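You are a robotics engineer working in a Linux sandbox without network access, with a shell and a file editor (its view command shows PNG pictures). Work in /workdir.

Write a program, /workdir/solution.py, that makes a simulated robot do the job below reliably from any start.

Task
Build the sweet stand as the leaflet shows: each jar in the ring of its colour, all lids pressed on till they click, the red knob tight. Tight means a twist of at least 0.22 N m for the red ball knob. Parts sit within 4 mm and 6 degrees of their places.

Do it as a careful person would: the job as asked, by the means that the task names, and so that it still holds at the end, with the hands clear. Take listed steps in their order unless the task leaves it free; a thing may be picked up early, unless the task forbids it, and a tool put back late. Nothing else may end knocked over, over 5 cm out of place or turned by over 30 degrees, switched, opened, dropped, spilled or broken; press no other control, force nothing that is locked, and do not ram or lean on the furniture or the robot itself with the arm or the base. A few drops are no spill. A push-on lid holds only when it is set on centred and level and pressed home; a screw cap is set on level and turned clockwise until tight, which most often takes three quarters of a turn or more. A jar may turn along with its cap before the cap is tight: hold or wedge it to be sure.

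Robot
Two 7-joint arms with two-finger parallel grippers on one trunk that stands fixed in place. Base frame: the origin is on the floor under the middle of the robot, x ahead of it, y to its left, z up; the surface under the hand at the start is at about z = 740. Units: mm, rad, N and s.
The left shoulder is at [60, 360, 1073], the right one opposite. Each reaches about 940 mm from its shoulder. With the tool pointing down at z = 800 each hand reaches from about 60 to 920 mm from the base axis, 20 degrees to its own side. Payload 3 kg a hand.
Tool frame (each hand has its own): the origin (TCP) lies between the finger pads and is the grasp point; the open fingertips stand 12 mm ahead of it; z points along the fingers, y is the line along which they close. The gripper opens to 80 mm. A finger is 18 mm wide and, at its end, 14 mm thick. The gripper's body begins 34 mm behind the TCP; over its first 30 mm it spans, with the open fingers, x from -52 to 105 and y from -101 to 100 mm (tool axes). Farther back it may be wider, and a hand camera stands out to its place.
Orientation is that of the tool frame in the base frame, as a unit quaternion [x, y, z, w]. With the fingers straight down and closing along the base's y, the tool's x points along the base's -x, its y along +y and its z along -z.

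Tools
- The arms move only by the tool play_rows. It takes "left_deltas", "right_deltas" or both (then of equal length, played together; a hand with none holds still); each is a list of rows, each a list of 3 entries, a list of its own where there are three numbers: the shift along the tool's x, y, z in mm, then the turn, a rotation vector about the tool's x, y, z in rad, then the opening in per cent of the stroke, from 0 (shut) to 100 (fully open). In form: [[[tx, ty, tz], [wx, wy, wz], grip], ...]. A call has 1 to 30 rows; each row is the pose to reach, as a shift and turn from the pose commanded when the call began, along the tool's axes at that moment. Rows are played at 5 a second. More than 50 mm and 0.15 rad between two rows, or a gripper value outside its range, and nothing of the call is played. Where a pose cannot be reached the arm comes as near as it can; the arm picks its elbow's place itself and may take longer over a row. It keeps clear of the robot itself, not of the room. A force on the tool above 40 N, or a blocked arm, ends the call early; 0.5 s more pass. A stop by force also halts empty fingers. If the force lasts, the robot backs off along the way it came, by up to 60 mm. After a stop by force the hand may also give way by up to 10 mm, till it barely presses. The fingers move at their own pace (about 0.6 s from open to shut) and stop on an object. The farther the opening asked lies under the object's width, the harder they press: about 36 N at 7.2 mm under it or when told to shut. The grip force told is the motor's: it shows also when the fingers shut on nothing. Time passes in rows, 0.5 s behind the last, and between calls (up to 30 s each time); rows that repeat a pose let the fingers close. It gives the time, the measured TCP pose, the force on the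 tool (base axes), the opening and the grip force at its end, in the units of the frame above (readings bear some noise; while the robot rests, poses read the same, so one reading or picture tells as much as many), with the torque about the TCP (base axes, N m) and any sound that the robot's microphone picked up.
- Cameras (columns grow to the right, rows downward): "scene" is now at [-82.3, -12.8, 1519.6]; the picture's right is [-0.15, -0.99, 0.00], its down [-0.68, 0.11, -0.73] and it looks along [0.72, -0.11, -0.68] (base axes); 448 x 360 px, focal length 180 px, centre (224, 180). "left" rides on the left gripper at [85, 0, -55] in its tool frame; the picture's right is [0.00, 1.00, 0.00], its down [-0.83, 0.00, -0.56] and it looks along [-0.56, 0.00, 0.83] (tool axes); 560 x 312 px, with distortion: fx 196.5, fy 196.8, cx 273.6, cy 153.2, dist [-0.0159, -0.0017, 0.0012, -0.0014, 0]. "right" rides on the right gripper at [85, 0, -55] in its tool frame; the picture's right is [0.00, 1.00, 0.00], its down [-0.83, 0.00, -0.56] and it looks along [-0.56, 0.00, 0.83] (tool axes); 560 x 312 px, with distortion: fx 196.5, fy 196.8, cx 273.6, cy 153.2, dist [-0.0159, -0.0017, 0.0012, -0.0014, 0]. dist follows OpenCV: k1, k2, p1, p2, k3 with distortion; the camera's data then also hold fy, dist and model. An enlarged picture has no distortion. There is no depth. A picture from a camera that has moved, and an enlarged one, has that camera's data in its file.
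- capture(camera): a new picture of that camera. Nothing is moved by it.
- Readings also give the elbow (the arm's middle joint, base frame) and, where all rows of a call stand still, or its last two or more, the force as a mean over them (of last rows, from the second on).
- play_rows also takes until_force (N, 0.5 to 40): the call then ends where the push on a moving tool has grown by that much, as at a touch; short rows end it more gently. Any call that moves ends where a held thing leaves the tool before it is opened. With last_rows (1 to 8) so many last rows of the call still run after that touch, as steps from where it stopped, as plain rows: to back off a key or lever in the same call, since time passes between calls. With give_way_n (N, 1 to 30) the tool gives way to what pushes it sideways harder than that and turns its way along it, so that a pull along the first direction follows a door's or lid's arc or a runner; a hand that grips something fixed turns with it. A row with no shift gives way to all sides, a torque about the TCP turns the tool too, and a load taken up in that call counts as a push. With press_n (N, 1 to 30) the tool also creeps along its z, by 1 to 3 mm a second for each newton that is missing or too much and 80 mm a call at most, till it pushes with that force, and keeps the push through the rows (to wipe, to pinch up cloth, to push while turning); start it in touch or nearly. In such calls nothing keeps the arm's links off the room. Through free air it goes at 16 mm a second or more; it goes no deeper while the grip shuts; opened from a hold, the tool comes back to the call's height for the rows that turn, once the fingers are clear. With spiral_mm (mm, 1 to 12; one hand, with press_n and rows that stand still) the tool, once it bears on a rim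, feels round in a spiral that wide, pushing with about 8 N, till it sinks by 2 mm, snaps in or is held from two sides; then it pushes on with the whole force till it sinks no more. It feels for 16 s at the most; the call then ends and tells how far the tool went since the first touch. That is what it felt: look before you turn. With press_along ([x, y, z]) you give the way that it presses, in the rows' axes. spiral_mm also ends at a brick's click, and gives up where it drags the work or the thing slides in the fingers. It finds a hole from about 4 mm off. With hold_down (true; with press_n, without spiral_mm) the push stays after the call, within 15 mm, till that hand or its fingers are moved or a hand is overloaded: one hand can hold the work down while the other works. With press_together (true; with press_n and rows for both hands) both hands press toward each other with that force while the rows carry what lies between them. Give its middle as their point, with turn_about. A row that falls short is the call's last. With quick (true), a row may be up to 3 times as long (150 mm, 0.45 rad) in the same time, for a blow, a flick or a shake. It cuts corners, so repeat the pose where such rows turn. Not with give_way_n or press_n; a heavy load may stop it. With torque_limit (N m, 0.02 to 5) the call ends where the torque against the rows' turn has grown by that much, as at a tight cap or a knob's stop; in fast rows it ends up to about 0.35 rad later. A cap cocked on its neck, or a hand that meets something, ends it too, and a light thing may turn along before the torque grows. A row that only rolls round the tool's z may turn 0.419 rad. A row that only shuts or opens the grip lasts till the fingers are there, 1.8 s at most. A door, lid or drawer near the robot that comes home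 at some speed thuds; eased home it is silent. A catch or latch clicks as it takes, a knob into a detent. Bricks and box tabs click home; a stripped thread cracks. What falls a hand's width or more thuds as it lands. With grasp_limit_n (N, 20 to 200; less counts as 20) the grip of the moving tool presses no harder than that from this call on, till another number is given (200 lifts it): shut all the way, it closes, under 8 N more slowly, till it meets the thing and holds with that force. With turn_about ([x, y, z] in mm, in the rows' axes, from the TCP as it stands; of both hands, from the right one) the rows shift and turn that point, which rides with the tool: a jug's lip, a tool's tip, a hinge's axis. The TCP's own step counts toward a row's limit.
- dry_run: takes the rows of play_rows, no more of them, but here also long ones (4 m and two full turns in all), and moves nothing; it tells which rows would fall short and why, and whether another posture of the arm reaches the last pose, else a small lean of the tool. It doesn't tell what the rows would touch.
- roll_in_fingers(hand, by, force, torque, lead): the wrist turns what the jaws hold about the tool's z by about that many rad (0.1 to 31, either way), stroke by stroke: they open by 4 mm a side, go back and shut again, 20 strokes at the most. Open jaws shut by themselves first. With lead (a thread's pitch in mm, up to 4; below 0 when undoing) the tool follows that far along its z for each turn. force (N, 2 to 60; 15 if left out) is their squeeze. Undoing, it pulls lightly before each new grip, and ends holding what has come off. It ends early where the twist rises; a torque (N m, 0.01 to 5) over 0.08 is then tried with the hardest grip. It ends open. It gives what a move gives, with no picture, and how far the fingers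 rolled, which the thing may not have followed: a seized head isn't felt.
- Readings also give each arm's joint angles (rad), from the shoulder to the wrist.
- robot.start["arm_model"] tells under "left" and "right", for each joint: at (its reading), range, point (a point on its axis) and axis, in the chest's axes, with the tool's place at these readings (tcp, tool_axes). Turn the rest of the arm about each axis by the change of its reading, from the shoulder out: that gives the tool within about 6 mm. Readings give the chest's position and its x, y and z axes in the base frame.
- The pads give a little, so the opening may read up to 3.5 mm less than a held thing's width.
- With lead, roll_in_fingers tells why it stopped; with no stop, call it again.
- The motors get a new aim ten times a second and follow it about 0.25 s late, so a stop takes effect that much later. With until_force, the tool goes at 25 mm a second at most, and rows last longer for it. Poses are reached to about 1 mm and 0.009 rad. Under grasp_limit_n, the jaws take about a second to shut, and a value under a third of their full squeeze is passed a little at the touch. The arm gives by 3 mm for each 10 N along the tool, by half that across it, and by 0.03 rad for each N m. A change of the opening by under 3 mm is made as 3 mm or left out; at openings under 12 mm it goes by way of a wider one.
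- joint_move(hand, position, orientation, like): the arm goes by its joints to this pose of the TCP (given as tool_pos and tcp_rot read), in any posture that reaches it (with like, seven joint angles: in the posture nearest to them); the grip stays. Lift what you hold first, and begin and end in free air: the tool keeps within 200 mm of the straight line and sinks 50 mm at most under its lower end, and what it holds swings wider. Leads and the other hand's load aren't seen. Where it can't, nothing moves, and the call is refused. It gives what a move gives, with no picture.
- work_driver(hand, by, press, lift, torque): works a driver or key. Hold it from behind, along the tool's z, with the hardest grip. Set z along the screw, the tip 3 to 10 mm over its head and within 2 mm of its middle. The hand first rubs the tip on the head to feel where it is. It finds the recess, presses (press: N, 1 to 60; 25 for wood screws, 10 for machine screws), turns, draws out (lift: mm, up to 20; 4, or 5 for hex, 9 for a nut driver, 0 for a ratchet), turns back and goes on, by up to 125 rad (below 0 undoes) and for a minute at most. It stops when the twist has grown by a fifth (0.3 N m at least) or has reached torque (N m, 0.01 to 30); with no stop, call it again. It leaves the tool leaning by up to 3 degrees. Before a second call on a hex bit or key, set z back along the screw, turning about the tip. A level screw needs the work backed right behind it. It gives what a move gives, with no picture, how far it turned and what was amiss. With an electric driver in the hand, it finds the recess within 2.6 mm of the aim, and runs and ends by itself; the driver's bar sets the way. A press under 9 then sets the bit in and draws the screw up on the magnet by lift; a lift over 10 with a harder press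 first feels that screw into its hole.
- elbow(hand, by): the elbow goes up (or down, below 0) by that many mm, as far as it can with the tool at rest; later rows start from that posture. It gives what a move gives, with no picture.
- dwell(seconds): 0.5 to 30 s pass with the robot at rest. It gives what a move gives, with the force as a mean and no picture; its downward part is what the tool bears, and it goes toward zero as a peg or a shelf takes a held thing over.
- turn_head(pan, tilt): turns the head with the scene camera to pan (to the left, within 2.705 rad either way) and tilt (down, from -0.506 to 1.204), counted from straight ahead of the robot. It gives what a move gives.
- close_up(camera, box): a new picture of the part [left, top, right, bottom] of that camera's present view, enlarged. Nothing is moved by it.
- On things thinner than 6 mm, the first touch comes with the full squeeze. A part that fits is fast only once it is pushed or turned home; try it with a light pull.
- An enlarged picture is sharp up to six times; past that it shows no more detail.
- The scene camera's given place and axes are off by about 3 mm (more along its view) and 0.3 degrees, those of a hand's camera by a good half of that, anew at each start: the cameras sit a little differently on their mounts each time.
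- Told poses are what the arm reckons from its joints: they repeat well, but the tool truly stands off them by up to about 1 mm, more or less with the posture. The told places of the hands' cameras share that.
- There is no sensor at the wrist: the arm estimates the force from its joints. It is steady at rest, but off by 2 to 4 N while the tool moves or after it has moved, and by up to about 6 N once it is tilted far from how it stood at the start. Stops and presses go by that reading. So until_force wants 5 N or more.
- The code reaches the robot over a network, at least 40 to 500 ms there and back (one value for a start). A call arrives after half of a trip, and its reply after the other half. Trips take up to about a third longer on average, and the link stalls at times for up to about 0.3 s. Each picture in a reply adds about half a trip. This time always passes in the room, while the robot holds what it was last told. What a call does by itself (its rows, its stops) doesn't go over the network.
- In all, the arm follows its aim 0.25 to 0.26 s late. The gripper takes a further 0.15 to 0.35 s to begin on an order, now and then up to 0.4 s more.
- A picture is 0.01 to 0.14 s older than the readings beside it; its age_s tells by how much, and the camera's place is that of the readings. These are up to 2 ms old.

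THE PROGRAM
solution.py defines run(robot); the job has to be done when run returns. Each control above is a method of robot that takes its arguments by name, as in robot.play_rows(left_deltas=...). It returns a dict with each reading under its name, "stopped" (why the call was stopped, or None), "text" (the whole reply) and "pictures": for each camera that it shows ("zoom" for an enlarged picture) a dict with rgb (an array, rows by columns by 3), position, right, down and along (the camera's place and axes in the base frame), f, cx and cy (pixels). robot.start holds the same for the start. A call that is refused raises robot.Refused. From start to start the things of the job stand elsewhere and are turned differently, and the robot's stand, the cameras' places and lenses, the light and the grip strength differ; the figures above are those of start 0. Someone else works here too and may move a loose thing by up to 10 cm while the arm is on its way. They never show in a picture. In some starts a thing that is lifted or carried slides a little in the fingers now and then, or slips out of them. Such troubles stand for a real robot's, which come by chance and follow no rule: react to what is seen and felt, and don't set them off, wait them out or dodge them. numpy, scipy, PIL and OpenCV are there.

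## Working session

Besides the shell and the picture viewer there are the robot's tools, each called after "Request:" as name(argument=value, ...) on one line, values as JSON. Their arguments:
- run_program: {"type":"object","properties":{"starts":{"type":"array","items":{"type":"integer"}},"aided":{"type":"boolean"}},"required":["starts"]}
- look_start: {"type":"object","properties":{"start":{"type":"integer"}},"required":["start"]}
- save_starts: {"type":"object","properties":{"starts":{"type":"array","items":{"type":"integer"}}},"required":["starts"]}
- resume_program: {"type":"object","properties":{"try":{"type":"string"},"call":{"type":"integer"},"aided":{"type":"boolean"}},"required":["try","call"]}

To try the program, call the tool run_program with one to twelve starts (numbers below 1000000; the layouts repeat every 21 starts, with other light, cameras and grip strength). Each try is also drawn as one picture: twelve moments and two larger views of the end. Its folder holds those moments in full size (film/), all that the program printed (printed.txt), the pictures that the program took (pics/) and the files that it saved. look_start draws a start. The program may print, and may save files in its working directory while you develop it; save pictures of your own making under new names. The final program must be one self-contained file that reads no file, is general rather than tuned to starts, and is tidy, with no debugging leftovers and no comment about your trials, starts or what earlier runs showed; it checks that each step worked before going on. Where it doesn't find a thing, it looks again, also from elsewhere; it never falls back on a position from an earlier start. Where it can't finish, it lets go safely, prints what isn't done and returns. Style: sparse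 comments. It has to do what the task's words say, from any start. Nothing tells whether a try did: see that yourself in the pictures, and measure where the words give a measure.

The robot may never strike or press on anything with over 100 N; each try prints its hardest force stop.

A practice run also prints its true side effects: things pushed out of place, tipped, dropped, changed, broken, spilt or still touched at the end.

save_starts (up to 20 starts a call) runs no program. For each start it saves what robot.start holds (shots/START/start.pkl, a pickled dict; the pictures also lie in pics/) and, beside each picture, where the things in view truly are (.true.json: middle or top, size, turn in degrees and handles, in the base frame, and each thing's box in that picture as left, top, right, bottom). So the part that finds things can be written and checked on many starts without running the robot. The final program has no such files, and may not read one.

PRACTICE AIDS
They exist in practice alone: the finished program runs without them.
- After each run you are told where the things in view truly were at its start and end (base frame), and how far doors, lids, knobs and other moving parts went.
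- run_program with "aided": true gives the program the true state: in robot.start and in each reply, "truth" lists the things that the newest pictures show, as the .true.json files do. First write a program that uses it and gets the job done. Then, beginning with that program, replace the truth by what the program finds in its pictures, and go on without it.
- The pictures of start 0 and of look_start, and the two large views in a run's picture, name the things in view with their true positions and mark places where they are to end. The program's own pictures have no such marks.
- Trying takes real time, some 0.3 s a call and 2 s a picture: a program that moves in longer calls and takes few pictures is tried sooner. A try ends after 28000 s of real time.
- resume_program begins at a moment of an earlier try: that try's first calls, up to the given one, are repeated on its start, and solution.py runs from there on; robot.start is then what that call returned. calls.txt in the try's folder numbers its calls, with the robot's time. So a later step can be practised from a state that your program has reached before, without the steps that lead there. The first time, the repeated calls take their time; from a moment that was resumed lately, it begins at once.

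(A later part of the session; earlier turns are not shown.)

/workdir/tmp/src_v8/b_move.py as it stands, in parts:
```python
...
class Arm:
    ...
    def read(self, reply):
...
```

View /workdir/tmp/m1.png

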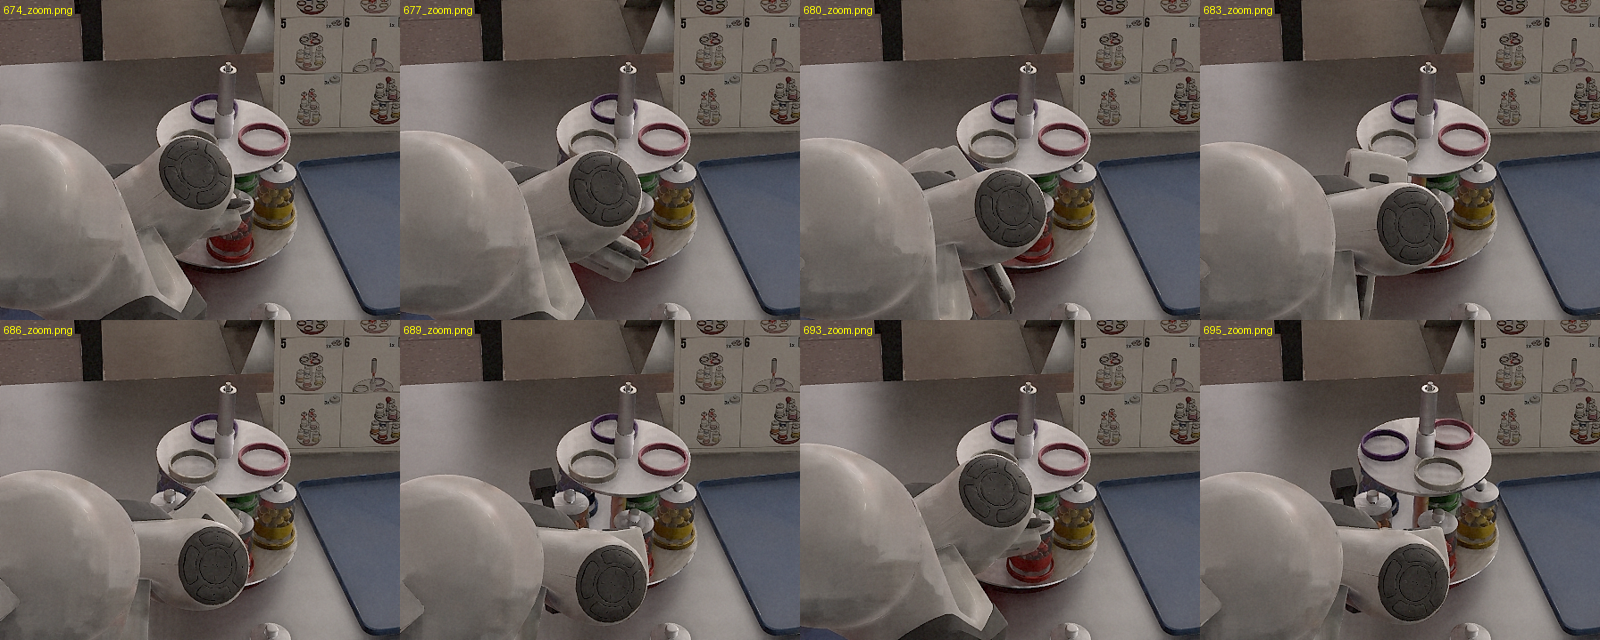

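```bash
cd /workdir; ls; cat build.sh; cat src/b_move.py
```

```text
__pycache__
build.sh
exp1.py
exp2.py
exp3.py
kin.py
lib0.py
pics
runs
shots
solution.py
src
start0
tmp
#!/bin/sh
cd /workdir
cat src/[a-f]_*.py > solution.py
[ -n "$1" ] && cat src/z_log.py >> solution.py
[ "$1" = drop ] && cat src/z_drop.py >> solution.py
python3 -c "import ast;ast.parse(open('/workdir/solution.py').read())" && wc solution.py


class Trouble(Exception):
    """A step did not work as planned."""


class Refusal(Trouble):
    """The robot would not make a move."""


class Tray(NamedTuple):
    middle: np.ndarray
    yaw: float

    def depth(self, points):
        """How far inside the rim these points lie."""
        return (TRAY_SIZE / 2 - abs((points[..., :2] - self.middle) @ rot_z(self.yaw)[:2, :2])).min(-1)


def floor_at(points, trays):
    return TABLE + 4 * np.any([tray.depth(points) > 0 for tray in trays], 0)


class Space:
    """What the arms keep clear of: upright cylinders, the table and trays, the wall on the left and the leaflet."""

    def __init__(self, cylinders, trays):
        self.cylinders, self.trays = cylinders, trays
        self.leaflet_x = trays[1].middle[0] + 180 if trays else 860

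    def gap(self, centres, radii):
        x, y, z = np.moveaxis(centres, -1, 0)
        leaflet = np.maximum(np.maximum(0.92 * (self.leaflet_x - x) + 0.39 * (z - TABLE), y + 235), z - 1010)
        room = (np.minimum(leaflet, WALL_Y - y) - radii).min(-1)
        return np.minimum(room, gap_to(self.cylinders, centres, radii))

    def tool_gap(self, p, R, balls):
        """Gap of tool-borne balls to all things, and their height over table and trays."""
        centres, radii = p[..., None, :] + balls[:, :3] @ np.swapaxes(R, -1, -2), balls[:, 3]
        floor = TABLE + 0 * radii
        for tray in self.trays:
            depth = tray.depth(centres)
            floor = np.maximum(floor, TABLE + np.where(abs(depth - 3) < radii + 7, 12, 4 * (depth > 0)))
        return self.gap(centres, radii), (centres[..., 2] - radii - floor).min(-1)


class Stance(NamedTuple):
    """How the hand stands before it comes straight down."""
    R: np.ndarray
    posture: np.ndarray


def shortfall(value, wanted):
    return np.maximum(0, 1 - value / wanted) ** 2


class Arm:
    LAST_JOINT = np.arange(-3.5, 1.95, 0.04)

    def __init__(self, robot, side):
        self.robot, self.side = robot, side
        self.kin = Kinematics(side, robot.start)
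        self.grip = 100.0
        self.mount = np.zeros(3)
        self.parked = False
        self.way_out = None
        self.heard = ''
        self.rng = np.random.default_rng(0)
        self.hold(None)
        self.read(robot.start)

    def hold(self, part, foot=None, axes=None):
        """Notes what is in the hand, with its foot and axes in the tool frame."""
        self.held, self.foot, self.axes, self.load = part, foot, axes, np.zeros((0, 4))
        if part:
            balls = part.balls()
            self.load = np.c_[foot + balls[:, :3] @ axes.T, balls[:, 3]]

    def foot_pos(self):
        return self.p + self.R @ self.foot

    def slack(self):
        """How far the held part can slide down before it is lost."""
        return self.held.height + 9 - (PAD - self.foot) @ self.axes[:, 2]

    def read(self, reply):
        self.p = np.array(reply[self.side + '_tool_pos'], float)
        self.R = Rotation.from_quat(reply[self.side + '_tcp_rot']).as_matrix()
        self.q = np.array(reply[self.side + '_joint angles'], float)
        self.force = np.array(reply[self.side + '_wrist_force'], float)
        self.opening = reply[self.side + '_opening']
        self.heard += ' '.join(line for line in reply['text'].splitlines() if line.startswith('heard'))
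        part = self.held
        if part:
            part.pos, part.R = self.foot_pos(), self.R @ self.axes
            if self.opening < 8:
                part.astray, part.misses = True, part.misses + 1
                self.hold(None)
                raise Trouble(f'the {part.name} slipped out')
        return reply

    def call(self, tool, **arguments):
        try:
            return self.read(tool(**arguments))
        except self.robot.Refused as refusal:
            raise Refusal(f'{self.side} arm: {refusal}') from None

    def cylinders(self):
        _, _, centres, radii = self.kin.forward(self.q)
        hand = np.array([[0, y, -70, 60] for y in (-60, 0, 60)] + [[0, 0, 0, 55], [80, 0, -65, 35], [0, 0, -200, 60]])
        centres, radii = np.vstack([centres, self.p + hand[:, :3] @ self.R.T]), np.r_[radii, hand[:, 3]]
        return [(x, y, r + 20, z - r - 20, z + r + 20) for (x, y, z), r in zip(centres, radii)]

    def play(self, rows, **options):
        rows = [[np.asarray(t, float).tolist(), np.asarray(w, float).tolist(), self.grip] for t, w in rows]
        return self.call(self.robot.play_rows, **{self.side + '_deltas': rows}, **options)

    def stay(self, rows=2, **options):
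        return self.play([(np.zeros(3), np.zeros(3))] * rows, **options)

    def jaws(self, opening):
        self.grip = float(np.clip(opening / 0.8, 0, 100))
        self.stay()

    def slide(self, shift, step=15.0, **options):
        """Straight move by a shift in base axes."""
        n = int(np.clip(np.ceil(norm(shift) / step), 1, 30))
        return self.play([(self.R.T @ shift * k / n, np.zeros(3)) for k in range(1, n + 1)], **options)

    def roll(self, angle, **options):
        n = int(np.clip(np.ceil(abs(angle) / 0.14), 1, 30))
        return self.play([(np.zeros(3), angle * k / n * UP) for k in range(1, n + 1)], **options)

    def jump(self, p, R, like=None):
        like = self.q if like is None else like
        reply = self.call(self.robot.joint_move, hand=self.side, position=np.asarray(p).tolist(), like=like.tolist(),
                          orientation=Rotation.from_matrix(R).as_quat().tolist())
        if reply['stopped']:
            raise Trouble(f'{self.side} arm {reply["stopped"]}')

    def swing(self, q, halvings=2):
        try:
            self.jump(*self.kin.forward(q)[:2], q)
        except Refusal:
            if not halvings:
                raise
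            self.swing((self.q + q) / 2, halvings - 1)
            self.swing(q, halvings - 1)

    def back_out(self):
        """Rises straight to the height from which the hand came down."""
        if self.way_out is not None and self.way_out > self.p[2] + 2:
            if self.slide((self.way_out - self.p[2]) * UP, 10)['stopped']:
                self.stay()
                raise Trouble(f'the {self.side} hand was stopped on its way up')
        self.way_out = None

    def postures(self, p, R):
        q = self.kin.inverse(p, R, self.LAST_JOINT).reshape(-1, 7)
        q = q[self.kin.margin(q) > 0.06]
        return q[(q[:, 3] > 0.68) & (np.abs(q[:, 0]) < 1.9) & (q[:, 1] > -0.9) & (np.abs(q[:, 2]) < 2.0)]

    def nearest(self, p, R, like):
        q = self.postures(p, R)
        return q[norm(q - like).argmin()] if len(q) else None

    def strain(self, q, space):
        """Cost of postures: near things, near the joints' ends, stretched or with the elbow swung far out."""
        _, _, centres, radii = self.kin.forward(q)
        gap = np.minimum(space.gap(centres, radii), (centres[..., 2] - radii).min(-1) - TABLE - 20)
        cost = (3 * shortfall(gap, 45) + shortfall(self.kin.margin(q), 0.35) + shortfall(q[..., 3] - 0.6, 0.35)
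                + 0.03 * (q[..., 4] ** 2 + q[..., 2] ** 2) + 0.004 * q[..., 6] ** 2)
        return np.where((gap > 8) & (centres[..., 0, 2] > np.minimum(1080, centres[..., 2, 2] + 110)), cost, np.inf)

    def approaches(self, point, pitch, opening, rise, space):
        """For each yaw, the cost and the stance of coming straight down till the pads are at point."""
        R, balls = attitude(YAWS, pitch + 0 * YAWS), hand_balls(opening)
        low = point - R @ PAD
        heights = np.linspace(0, rise, int(rise / 22) + 2)
        gap, floor = space.tool_gap(low + heights[:, None, None] * UP, R, balls)
        gap, floor = gap.min(0), floor.min(0)
        blind = shortfall(np.maximum(space.tool_gap(low, R, SIGHT_BALLS)[0], 0), 14)
        costs, stances = np.full(len(YAWS), np.inf), [None] * len(YAWS)
        for i in np.flatnonzero((gap > 3.5) & (floor > 0.5)):
            q = self.postures(low[i], R[i])
            high = self.postures(low[i] + rise * UP, R[i])
            if len(q) and len(high):
                apart = norm(q[:, None] - high)
                cost = np.maximum(self.strain(q, space), self.strain(high, space)[apart.argmin(1)])
                cost += 0.3 * np.maximum(0, apart.min(1) - rise / 150) ** 2
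                costs[i] = cost.min() + 3 * shortfall(gap[i], 25) + blind[i]
                stances[i] = Stance(R[i], high[apart[cost.argmin()].argmin()])
        return costs, stances

    def sweep(self, stance, opening, drop):
        """Balls that fill the room which hand and wrist take up when they have come down from a stance."""
        p, R, centres, radii = self.kin.forward(stance.posture)
        hand = hand_balls(opening)
        return np.vstack([p + hand[:, :3] @ R.T, centres]) - drop * UP, np.r_[hand[:, 3], radii + 10]

    def gaps(self, q, space):
        p, R, centres, radii = self.kin.forward(q)
        gap, floor = space.tool_gap(p, R, np.vstack([hand_balls(self.opening), self.load]))
        links = np.minimum(space.gap(centres, radii), (centres[..., 2] - radii).min(-1) - TABLE - 12)
        gap = np.minimum(np.minimum(gap, floor), links - 8)
        if self.held:
            gap = np.where(tilt(R @ self.axes) < max(12 * DEG, tilt(self.R @ self.axes) + 8 * DEG), gap, -50)
        return gap

    def route(self, goal, space):
        """Postures to pass on the way to goal, from a lazily checked roadmap."""
        nodes = [self.q, goal]
        ends = np.array(nodes)
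        end_gap, (end_p, end_R, _, _) = self.gaps(ends, space), self.kin.forward(ends)
        yaw = np.arctan2(-end_R[:, 0, 1], end_R[:, 1, 1])
        pitch = np.arctan2(-end_R[:, 2, 0], -end_R[:, 2, 2])
        roll = (ends[0, 6] - ends[1, 6]) * self.kin.mirror[1]
        turn = roll + wrap(yaw[1] - yaw[0] - roll)

        def spare(q):
            p, R, _, _ = self.kin.forward(q[..., None, :])
            moved = np.maximum(norm(p - end_p), 70 * norm(R[..., 1] - end_R[..., 1]))
            return (self.gaps(q, space) - np.minimum((end_gap - 2.5 + 0.12 * moved).min(-1), 20)).min()

        @cache
        def clear(i, j):
            step = np.abs(nodes[i] - nodes[j])
            counts = 5, int(max(step[:4].max() / 0.025, step.max() / 0.07)) + 3
            return all(spare(np.linspace(nodes[i], nodes[j], n)[1:-1]) >= 0 for n in counts)

        def add_node(t, spread):
            p = end_p[0] + t * (end_p[1] - end_p[0]) + self.rng.normal(0, spread, 3)
            p[2] = max(p[2], end_p[:, 2].min()) + self.rng.random() * 1.5 * spread
            R = attitude(yaw[0] + t * turn + self.rng.normal(0, spread / 250), pitch[0] + t * (pitch[1] - pitch[0]))
            for inward in np.outer((0, 0.5, 1, 2), spread * unit((self.kin.shoulder - p) * [1, 1, 0])):
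                q = self.nearest(p + inward, R, ends[0] + t * (ends[1] - ends[0]))
                if q is not None and spare(q) > 1.5:
                    return nodes.append(q)

        blocked, path = [], [0, 1]
        for spread in (40, 70, 110, 150, 40, 70, 110, 150, 200, None):
            weight = norm((np.array(nodes)[:, None] - nodes) * [1.5, 1.5, 1, 1.5, 0.7, 0.7, 0.4]) ** 2 + 0.3
            for _ in range(200):
                for i, j in blocked:
                    weight[i, j] = weight[j, i] = 0
                before, path = dijkstra(weight, indices=1, return_predecessors=True)[1], [0]
                while before[path[-1]] >= 0:
                    path.append(before[path[-1]])
                if path[-1] != 1:
                    break
                faults = [edge for edge in zip(path, path[1:]) if not clear(*edge)]
                if not faults:
                    way = [0]
                    while way[-1] != 1:
                        way.append(next(j for j in path[::-1] if clear(way[-1], j)))
                    return [nodes[i] for i in way]
                blocked += faults
            for k in range(32 if spread else 0):
                add_node(*((k % 2, 0.4 * spread) if k < 10 else (self.rng.random(), spread)))
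        raise Trouble(f'no free way for the {self.side} arm')

    def travel(self, goal, space):
        """Follows the route in legs that bow little, since the robot bends those that sag."""
        path = self.route(goal, space)
        self.parked = False
        for a, b in zip(path, path[1:]):
            track = self.kin.forward(np.linspace(a, b, 9))[0]
            bow = norm(track - np.linspace(track[0], track[-1], 9)).max()
            n = int(max(norm(track[-1] - track[0]) / 300, np.abs(b - a)[:6].max() / 1.2, np.sqrt(bow / 28))) + 1
            for q in np.linspace(a, b, n + 1)[1:]:
                self.swing(q)
```

```bash
cd /workdir; python3 - <<'E'
p='src/b_move.py'
s=open(p).read()
s=s.replace('''"""Follows the route in legs that bow little, since the robot bends those that sag."""''','''"""Follows the route in short legs that bow little, since the robot picks its own way on others."""''')
s=s.replace("np.abs(b - a)[:6].max() / 1.2","np.abs(b - a).max() / 0.8")
open(p,'w').write(s)
E
./build.sh; cat src/z_lay.py; cat src/c_*.py | head -400
```

```text
 1731 11008 85790 solution.py

_gaps = Arm.gaps
def gaps(self, q, space):
    h = self.held
    if ST.get('lay'): self.held = None
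    try: return _gaps(self, q, space)
    finally: self.held = h
Arm.gaps = gaps
_take0 = Handling.take
def take0(self, arm, part, plan):
    print('take', arm.side, part.name, 'lies' if part.lies() else 'stands', part.middle(), 'az', round(np.arctan2(part.R[1, 2], part.R[0, 2]) / DEG), tuple(plan.grasp), 'depth', round(float(self.trays[0].depth(part.middle()))))
    return _take0(self, arm, part, plan)
Handling.take = take0
def lay(job, xy, az):
    k, xy = job.knob, np.array(xy, float); spot = np.r_[xy, floor_at(xy, job.trays)]
    for arm in job.arms: job.park(arm)
    plans = {}
    for arm in job.arms:
        p0 = job.puts(arm, k, spot + 9 * UP, HOVER - 9, slant=67 * DEG)
        def puts(g, pitch):
            c, s = p0(g, pitch); return c + np.where(abs(wrap(YAWS + np.pi * (pitch < 0) - az * DEG)) < 4 * DEG, 0, np.inf), s
        plans[arm] = job.plan(k, [(0, KNOB.grasps[0], p * DEG) for p in (-55, -45, 40, 50)], job.takes(arm, k), puts)
    if not any(plans.values()): return print('cannot lay', xy, az)
    arm = min(filter(plans.get, plans), key=lambda a: plans[a].cost); R = plans[arm].put.R
    ST['lay'] = True
    try:
        job.take(arm, k, plans[arm])
        foot = k.foot_over(spot, R @ arm.axes[:, 2]); arm.jump(foot + 25 * UP - R @ arm.foot, R); job.sink(arm, foot[2] + 1)
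        job.release(arm, arm.foot_pos(), on_stand=False); arm.back_out()
    finally: ST['lay'] = False
    job.search(k); k.misses = 1; k.turned_round = 0
    print('LAID', xy, az, '->', k.middle(), round(tilt(k.R) / DEG))
def right_it(job):
    k = job.knob
    for _ in range(5):
        try:
            if not k.lies(): return print('UPRIGHT', k.pos)
            if not job.move_closer(k, job.puts(job.right, k, job.place(k), k.kind.rise)) and not job.clear_way(k): print('no way'); k.misses += 1
        except Trouble as e: print('setback', e); job.recover()
    print('NOT RIGHTED')
def _run(robot):
    job = prepared(robot)
    for arm in job.arms: job.calibrate(arm)
    job.recover(); right_it(job)
    for xy, az in (((645, -55), 175), ((740, -12), -5), ((640, -110), 90), ((650, -56), -5), ((780, 20), -60), ((780, -16), 175), ((650, -110), -110)):
        try: lay(job, xy, az)
        except Trouble as e: print('lay failed', e); job.recover()
        right_it(job)
    job.withdraw()


# Colours are differences of the logarithms of red, green and blue from their mean.
COLOURS = {'red': (0.56, -0.25, -0.31), 'orange': (0.56, -0.02, -0.54), 'yellow': (0.44, 0.21, -0.65),
           'green': (-0.13, 0.33, -0.20), 'blue': (-0.28, -0.05, 0.33), 'purple': (0.06, -0.24, 0.18),
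           'pink': (0.30, -0.22, -0.08), 'white': (0.05, 0.01, -0.06)}
TRAY_COLOUR = np.array([-0.25, 0.0, 0.25])
LIGHT, ANY = np.full(3, 0.58), np.zeros(3)
PICTURE, FOCAL = np.array([560.0, 312.0]), 196.5
CAMERA_AXES = np.array([[0, 1, 0], [-0.827, 0, -0.5622], [-0.5622, 0, 0.827]]).T
X, Y, Z, _, _, TURN = np.diag([1, 1, 1, DEG, DEG, DEG])


def tone(colour):
    """The mix of channels in which a colour stands out from both table and tray."""
    return LIGHT if colour == 'white' else unit(COLOURS[colour] - TRAY_COLOUR / 2)


# An outline is rows of point, tangent, outward direction and the tone that falls off outward (ANY: not known).
def arc(eye, centre, r, mix, part=0, inner=False, out=None):
    """A level circle; part 1 is its half that faces the eye, -1 the other half."""
    a = np.linspace(0, 2 * np.pi, int(24 + 1.2 * r), endpoint=False)
    radial = np.stack([np.cos(a), np.sin(a), 0 * a], 1)
    points = centre + r * radial
    out = (-radial if inner else radial) if out is None else out
    rows = np.stack(np.broadcast_arrays(points, np.cross(UP, radial), out, mix), 1)
    return rows[part * ((eye - points) * radial).sum(1) >= 0]


def line(a, b, out, mix, step=2.0):
    points = np.linspace(a, b, int(norm(np.subtract(b, a)) / step) + 3)[1:-1]
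    return np.stack(np.broadcast_arrays(points, unit(np.subtract(b, a)), np.array(out, float), mix), 1)


def flanks(eye, r, z0, z1, mix):
    """The two straight edges that an upright cylinder shows."""
    if np.hypot(*eye[:2]) < r + 0.12 * abs(eye[2] - z0):
        return np.zeros((0, 4, 3))
    heading, spread = np.arctan2(eye[1], eye[0]), np.arccos(r / np.hypot(*eye[:2]))
    outs = [np.array([np.cos(a), np.sin(a), 0]) for a in (heading - spread, heading + spread)]
    return np.vstack([line(r * out + z0 * UP, r * out + z1 * UP, out, mix, 2 + (z1 - z0) / 40) for out in outs])


def contour(eye, profile):
    """The edge that a rounded, turned body shows; its profile is rows of radius and height."""
    radii, heights = np.array(profile, float).T
    sight = eye - heights.mean() * UP
    rows = arc(eye, 0 * UP, radii.max(), ANY)
    rows[:, :3] = rows[:, :3] @ Rotation.align_vectors([sight], [UP])[0].as_matrix().T
    normals = rows[:, 2] + radii.max() * sight / (sight @ sight)
    level = norm(normals[:, :2])
    k = (np.outer(level, radii) + np.outer(normals[:, 2], heights)).argmax(1)
    rows[:, 0] = np.c_[normals[:, :2] * (radii[k] / level)[:, None], heights[k]]
    return rows


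def ring(eye, foot, colour):
    mix, top = tone(colour), foot + RING_HEIGHT * UP
    return np.vstack([arc(eye, foot + UP, 30.8, mix, 1), arc(eye, top, 31.3, mix, -1),
                      arc(eye, top, 27.5, mix, 1, True), arc(eye, foot + 2.5 * UP, 27.6, mix, -1, True)])


def hidden(points, eye, cylinders):
    """Which points lie behind upright cylinders."""
    x, y, r, z0, z1 = np.reshape(cylinders, (-1, 5)).T[..., None]
    (px, py, pz), (dx, dy, dz) = points.T, (eye - points).T + 1e-9
    low, high = np.clip((z0 - pz) / dz, 0, 1), np.clip((z1 - pz) / dz, 0, 1)
    t = np.clip(((x - px) * dx + (y - py) * dy) / (dx ** 2 + dy ** 2), np.minimum(low, high), np.maximum(low, high))
    return ((np.hypot(x - px - t * dx, y - py - t * dy) < r) & (low != high)).any(0)


class View:
    """An enlarged picture of a hand's camera; mount is how far the camera sits off its told place, in tool axes."""

    def __init__(self, picture, mount):
        self.axes = np.array([picture[key] for key in ('right', 'down', 'along')]).T
        self.R = self.axes @ CAMERA_AXES.T
        self.p = picture['position'] - self.R @ CAMERA
        self.eye = picture['position'] + self.R @ mount
        self.f, self.centre = picture['f'], np.array([picture['cx'], picture['cy']]) - 0.5
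        self.tones = np.log(cv2.GaussianBlur(picture['rgb'].astype(np.float32), (0, 0), 1.1) + 15)
        self.slopes = [cv2.Scharr(self.tones, -1, dx, 1 - dx, scale=1 / 32) for dx in (1, 0)]
        self.free = np.zeros(self.tones.shape[:2], np.float32)
        self.free[3:-3, 3:-3] = 1

    def project(self, points):
        d = (points - self.eye) @ self.axes
        return self.centre + self.f * d[..., :2] / np.maximum(d[..., 2:], 1)

    def cover_hand(self, opening):
        """Marks where the fingers and the gripper's body block the view."""
        sections = [(9.5, -1.5, 14, 13), (9.5, -1.5, 14, -6), (11, 5, 25, -16), (15, 8, 30, -34)]
        solids = [[(x, side * (opening / 2 + y), z) for half, *faces, z in pair for x in (-half, half) for y in faces]
                  for pair in zip(sections, sections[1:]) for side in (1, -1)]
        solids += [[(x, y, z) for x in (-21, 21) for y in (-104, 104) for z in (-33, -60)]]
        for corners in solids:
            pixels = self.project(self.p + np.array(corners) @ self.R.T).round().astype(np.int32)
            cv2.fillConvexPoly(self.free, cv2.convexHull(pixels), 0)

    @staticmethod
    def sample(image, pixels):
        grid = pixels.astype(np.float32).reshape(-1, pixels.shape[-2], 2)
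        return cv2.remap(image, grid, None, cv2.INTER_LINEAR).reshape(pixels.shape[:-1] + image.shape[2:])

    def contrast(self, pixels, normals, mix):
        """Steepness of the picture across and along edges."""
        gx, gy = (self.sample(slope, pixels) for slope in self.slopes)
        nx, ny = normals[:, :1], normals[:, 1:]
        across, along = -gx * nx - gy * ny, gx * ny - gy * nx
        known = mix.any(1)
        return [np.where(known, (g * mix).sum(-1), norm(g)) for g in (across, along)]

    def agreement(self, pixels, normals, mix):
        across, along = self.contrast(pixels, normals, mix)
        return (np.maximum(across, 0) ** 2 - along ** 2) / (across ** 2 + along ** 2 + 0.015 ** 2)

    def edges(self, outline, pos, R, blockers):
        """The visible part of an outline at a pose: points, pixels, normals in the picture and tones."""
        rows = outline(R.T @ (self.eye - pos))
        points, tangents, outs = pos + rows[:, 0] @ R.T, rows[:, 1] @ R.T, rows[:, 2] @ R.T
        pixels = self.project(points)
        normals = unit(self.project(points + 0.1 * tangents) - pixels)[:, ::-1] * [1, -1]
        normals *= np.sign(((self.project(points + 0.1 * outs) - pixels) * normals).sum(1))[:, None]
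        seen = (self.sample(self.free, pixels) > 0.9) & ~hidden(points, self.eye, blockers)
        return points[seen], pixels[seen], normals[seen], rows[seen, 3]

    def offsets(self, pixels, normals, mix, reach):
        """How far out along the normals the picture's edges lie, and how sure each is."""
        steps = np.arange(-reach, reach + 0.1, 0.5)
        across, along = self.contrast(pixels + steps[:, None, None] * normals, normals, mix)
        peak = (across[1:-1] >= across[:-2]) & (across[1:-1] > across[2:]) & (across[1:-1] > 1.5 * abs(along[1:-1]))
        merit = peak * np.sqrt(np.maximum(across[1:-1], 0)) * np.exp(-(steps[1:-1, None] / reach) ** 2)
        k, i = merit.argmax(0) + 1, np.arange(len(pixels))
        before, top, after = across[k - 1, i], across[k, i], across[k + 1, i]
        fine = np.clip((before - after) / np.minimum(4 * (before - 2 * top + after), -1e-9), -0.25, 0.25)
        return steps[k] + fine, (merit.max(0) > 0) * top ** 2 / (top ** 2 + 0.015 ** 2)


class Fit(NamedTuple):
    pos: np.ndarray
    R: np.ndarray
    share: float  # of the visible outline that lies on edges
    points: int = 0  # of the outline that are visible

    def evidence(self):
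        return (self.share - 0.3) * np.sqrt(self.points)


def turn_about(point, axis):
    return DEG * np.r_[np.cross(point, axis), axis]


def match(views, outline, pos, R, motions, spans, blockers=()):
    """Fits an outline to pictures. Each motion is a shift and a turn about pos, searched within its span."""
    motions, spans = np.array(motions, float), np.array(spans, float)

    def linearise():
        for view in views:
            points, pixels, normals, mix = view.edges(outline, pos, R, blockers)
            if len(points):
                moved = points + 0.01 * (motions[:, None, :3] + np.cross(motions[:, None, 3:], points - pos))
                yield view, pixels, normals, mix, (view.project(moved) - pixels) / 0.01

    def move(amounts):
        twist = amounts @ motions
        return pos + twist[:3], Rotation.from_rotvec(twist[3:]).as_matrix() @ R

    seen = list(linearise())
    visible = sum(len(pixels) for _, pixels, *_ in seen)
    if visible < 22:
        return Fit(pos, R, 0.0)
    rates = np.max([np.sqrt((flow ** 2).sum(2).mean(1)) for *_, flow in seen], 0)
    counts = (spans * rates / 2.2).astype(int)
    while np.prod(2 * counts + 1) > 9000:
        counts[counts.argmax()] -= 1
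    grid = np.stack(np.meshgrid(*[np.arange(-n, n + 1) * s / max(n, 1) for n, s in zip(counts, spans)]), -1)
    grid = grid.reshape(-1, len(spans))
    merit = sum(view.agreement(pixels + np.tensordot(grid, flow, 1), normals, mix).sum(1)
                for view, pixels, normals, mix, flow in seen)
    total = grid[(merit * (1 - 0.1 * ((grid / spans) ** 2).mean(1))).argmax()]
    pos, R = move(total)
    for reach in (4, 3, 2.5, 2.5):
        rows = [(np.einsum('kni,ni->nk', flow, normals), *view.offsets(pixels, normals, mix, reach))
                for view, pixels, normals, mix, flow in linearise()]
        if not rows:
            return Fit(pos, R, 0.0, visible)
        J, off, sure = (np.concatenate(column) for column in zip(*rows))
        step, prior = np.zeros(len(spans)), 50 / spans ** 2
        for _ in range(5):
            weight = sure / (1 + ((off - J @ step) / (0.25 * reach)) ** 2)
            step = np.linalg.solve(J.T * weight @ J + np.diag(prior), J.T * weight @ off - prior * total)
        total = total + step
        pos, R = move(step)
    return Fit(pos, R, float((sure * (abs(off - J @ step) < 1.2)).mean()), len(off))


def pad_outline(eye):
    """Edges of the black pads of the open fingers, in the tool frame."""
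    edges = [((8.8, 49.1, -4), (8.8, 49.1, 9), (0, 1, 0), -LIGHT), ((8.8, 44, 9.7), (8.8, 49, 9.7), UP, -LIGHT),
             ((8.8, 44, -5.2), (8.8, 47.8, -5.2), -UP, -LIGHT), ((-8.8, 44, -5.2), (-8.8, 47.8, -5.2), (-1, 0, 0), ANY),
             ((8.8, 47.8, -5.2), (-8.8, 47.8, -5.2), (0, 1, 0), -LIGHT)]
    return np.vstack([line(a * side, b * side, out * side, mix, 0.7) for a, b, out, mix in edges
                      for side in np.array([[1, 1, 1], [1, -1, 1]])])


def mount_from(picture):
    view = View(picture, np.zeros(3))
    fit = match([view], pad_outline, view.p, view.R, np.c_[view.R.T, np.zeros((3, 3))], (8, 6, 9))
    return view.R.T @ (view.p - fit.pos), fit.share
```

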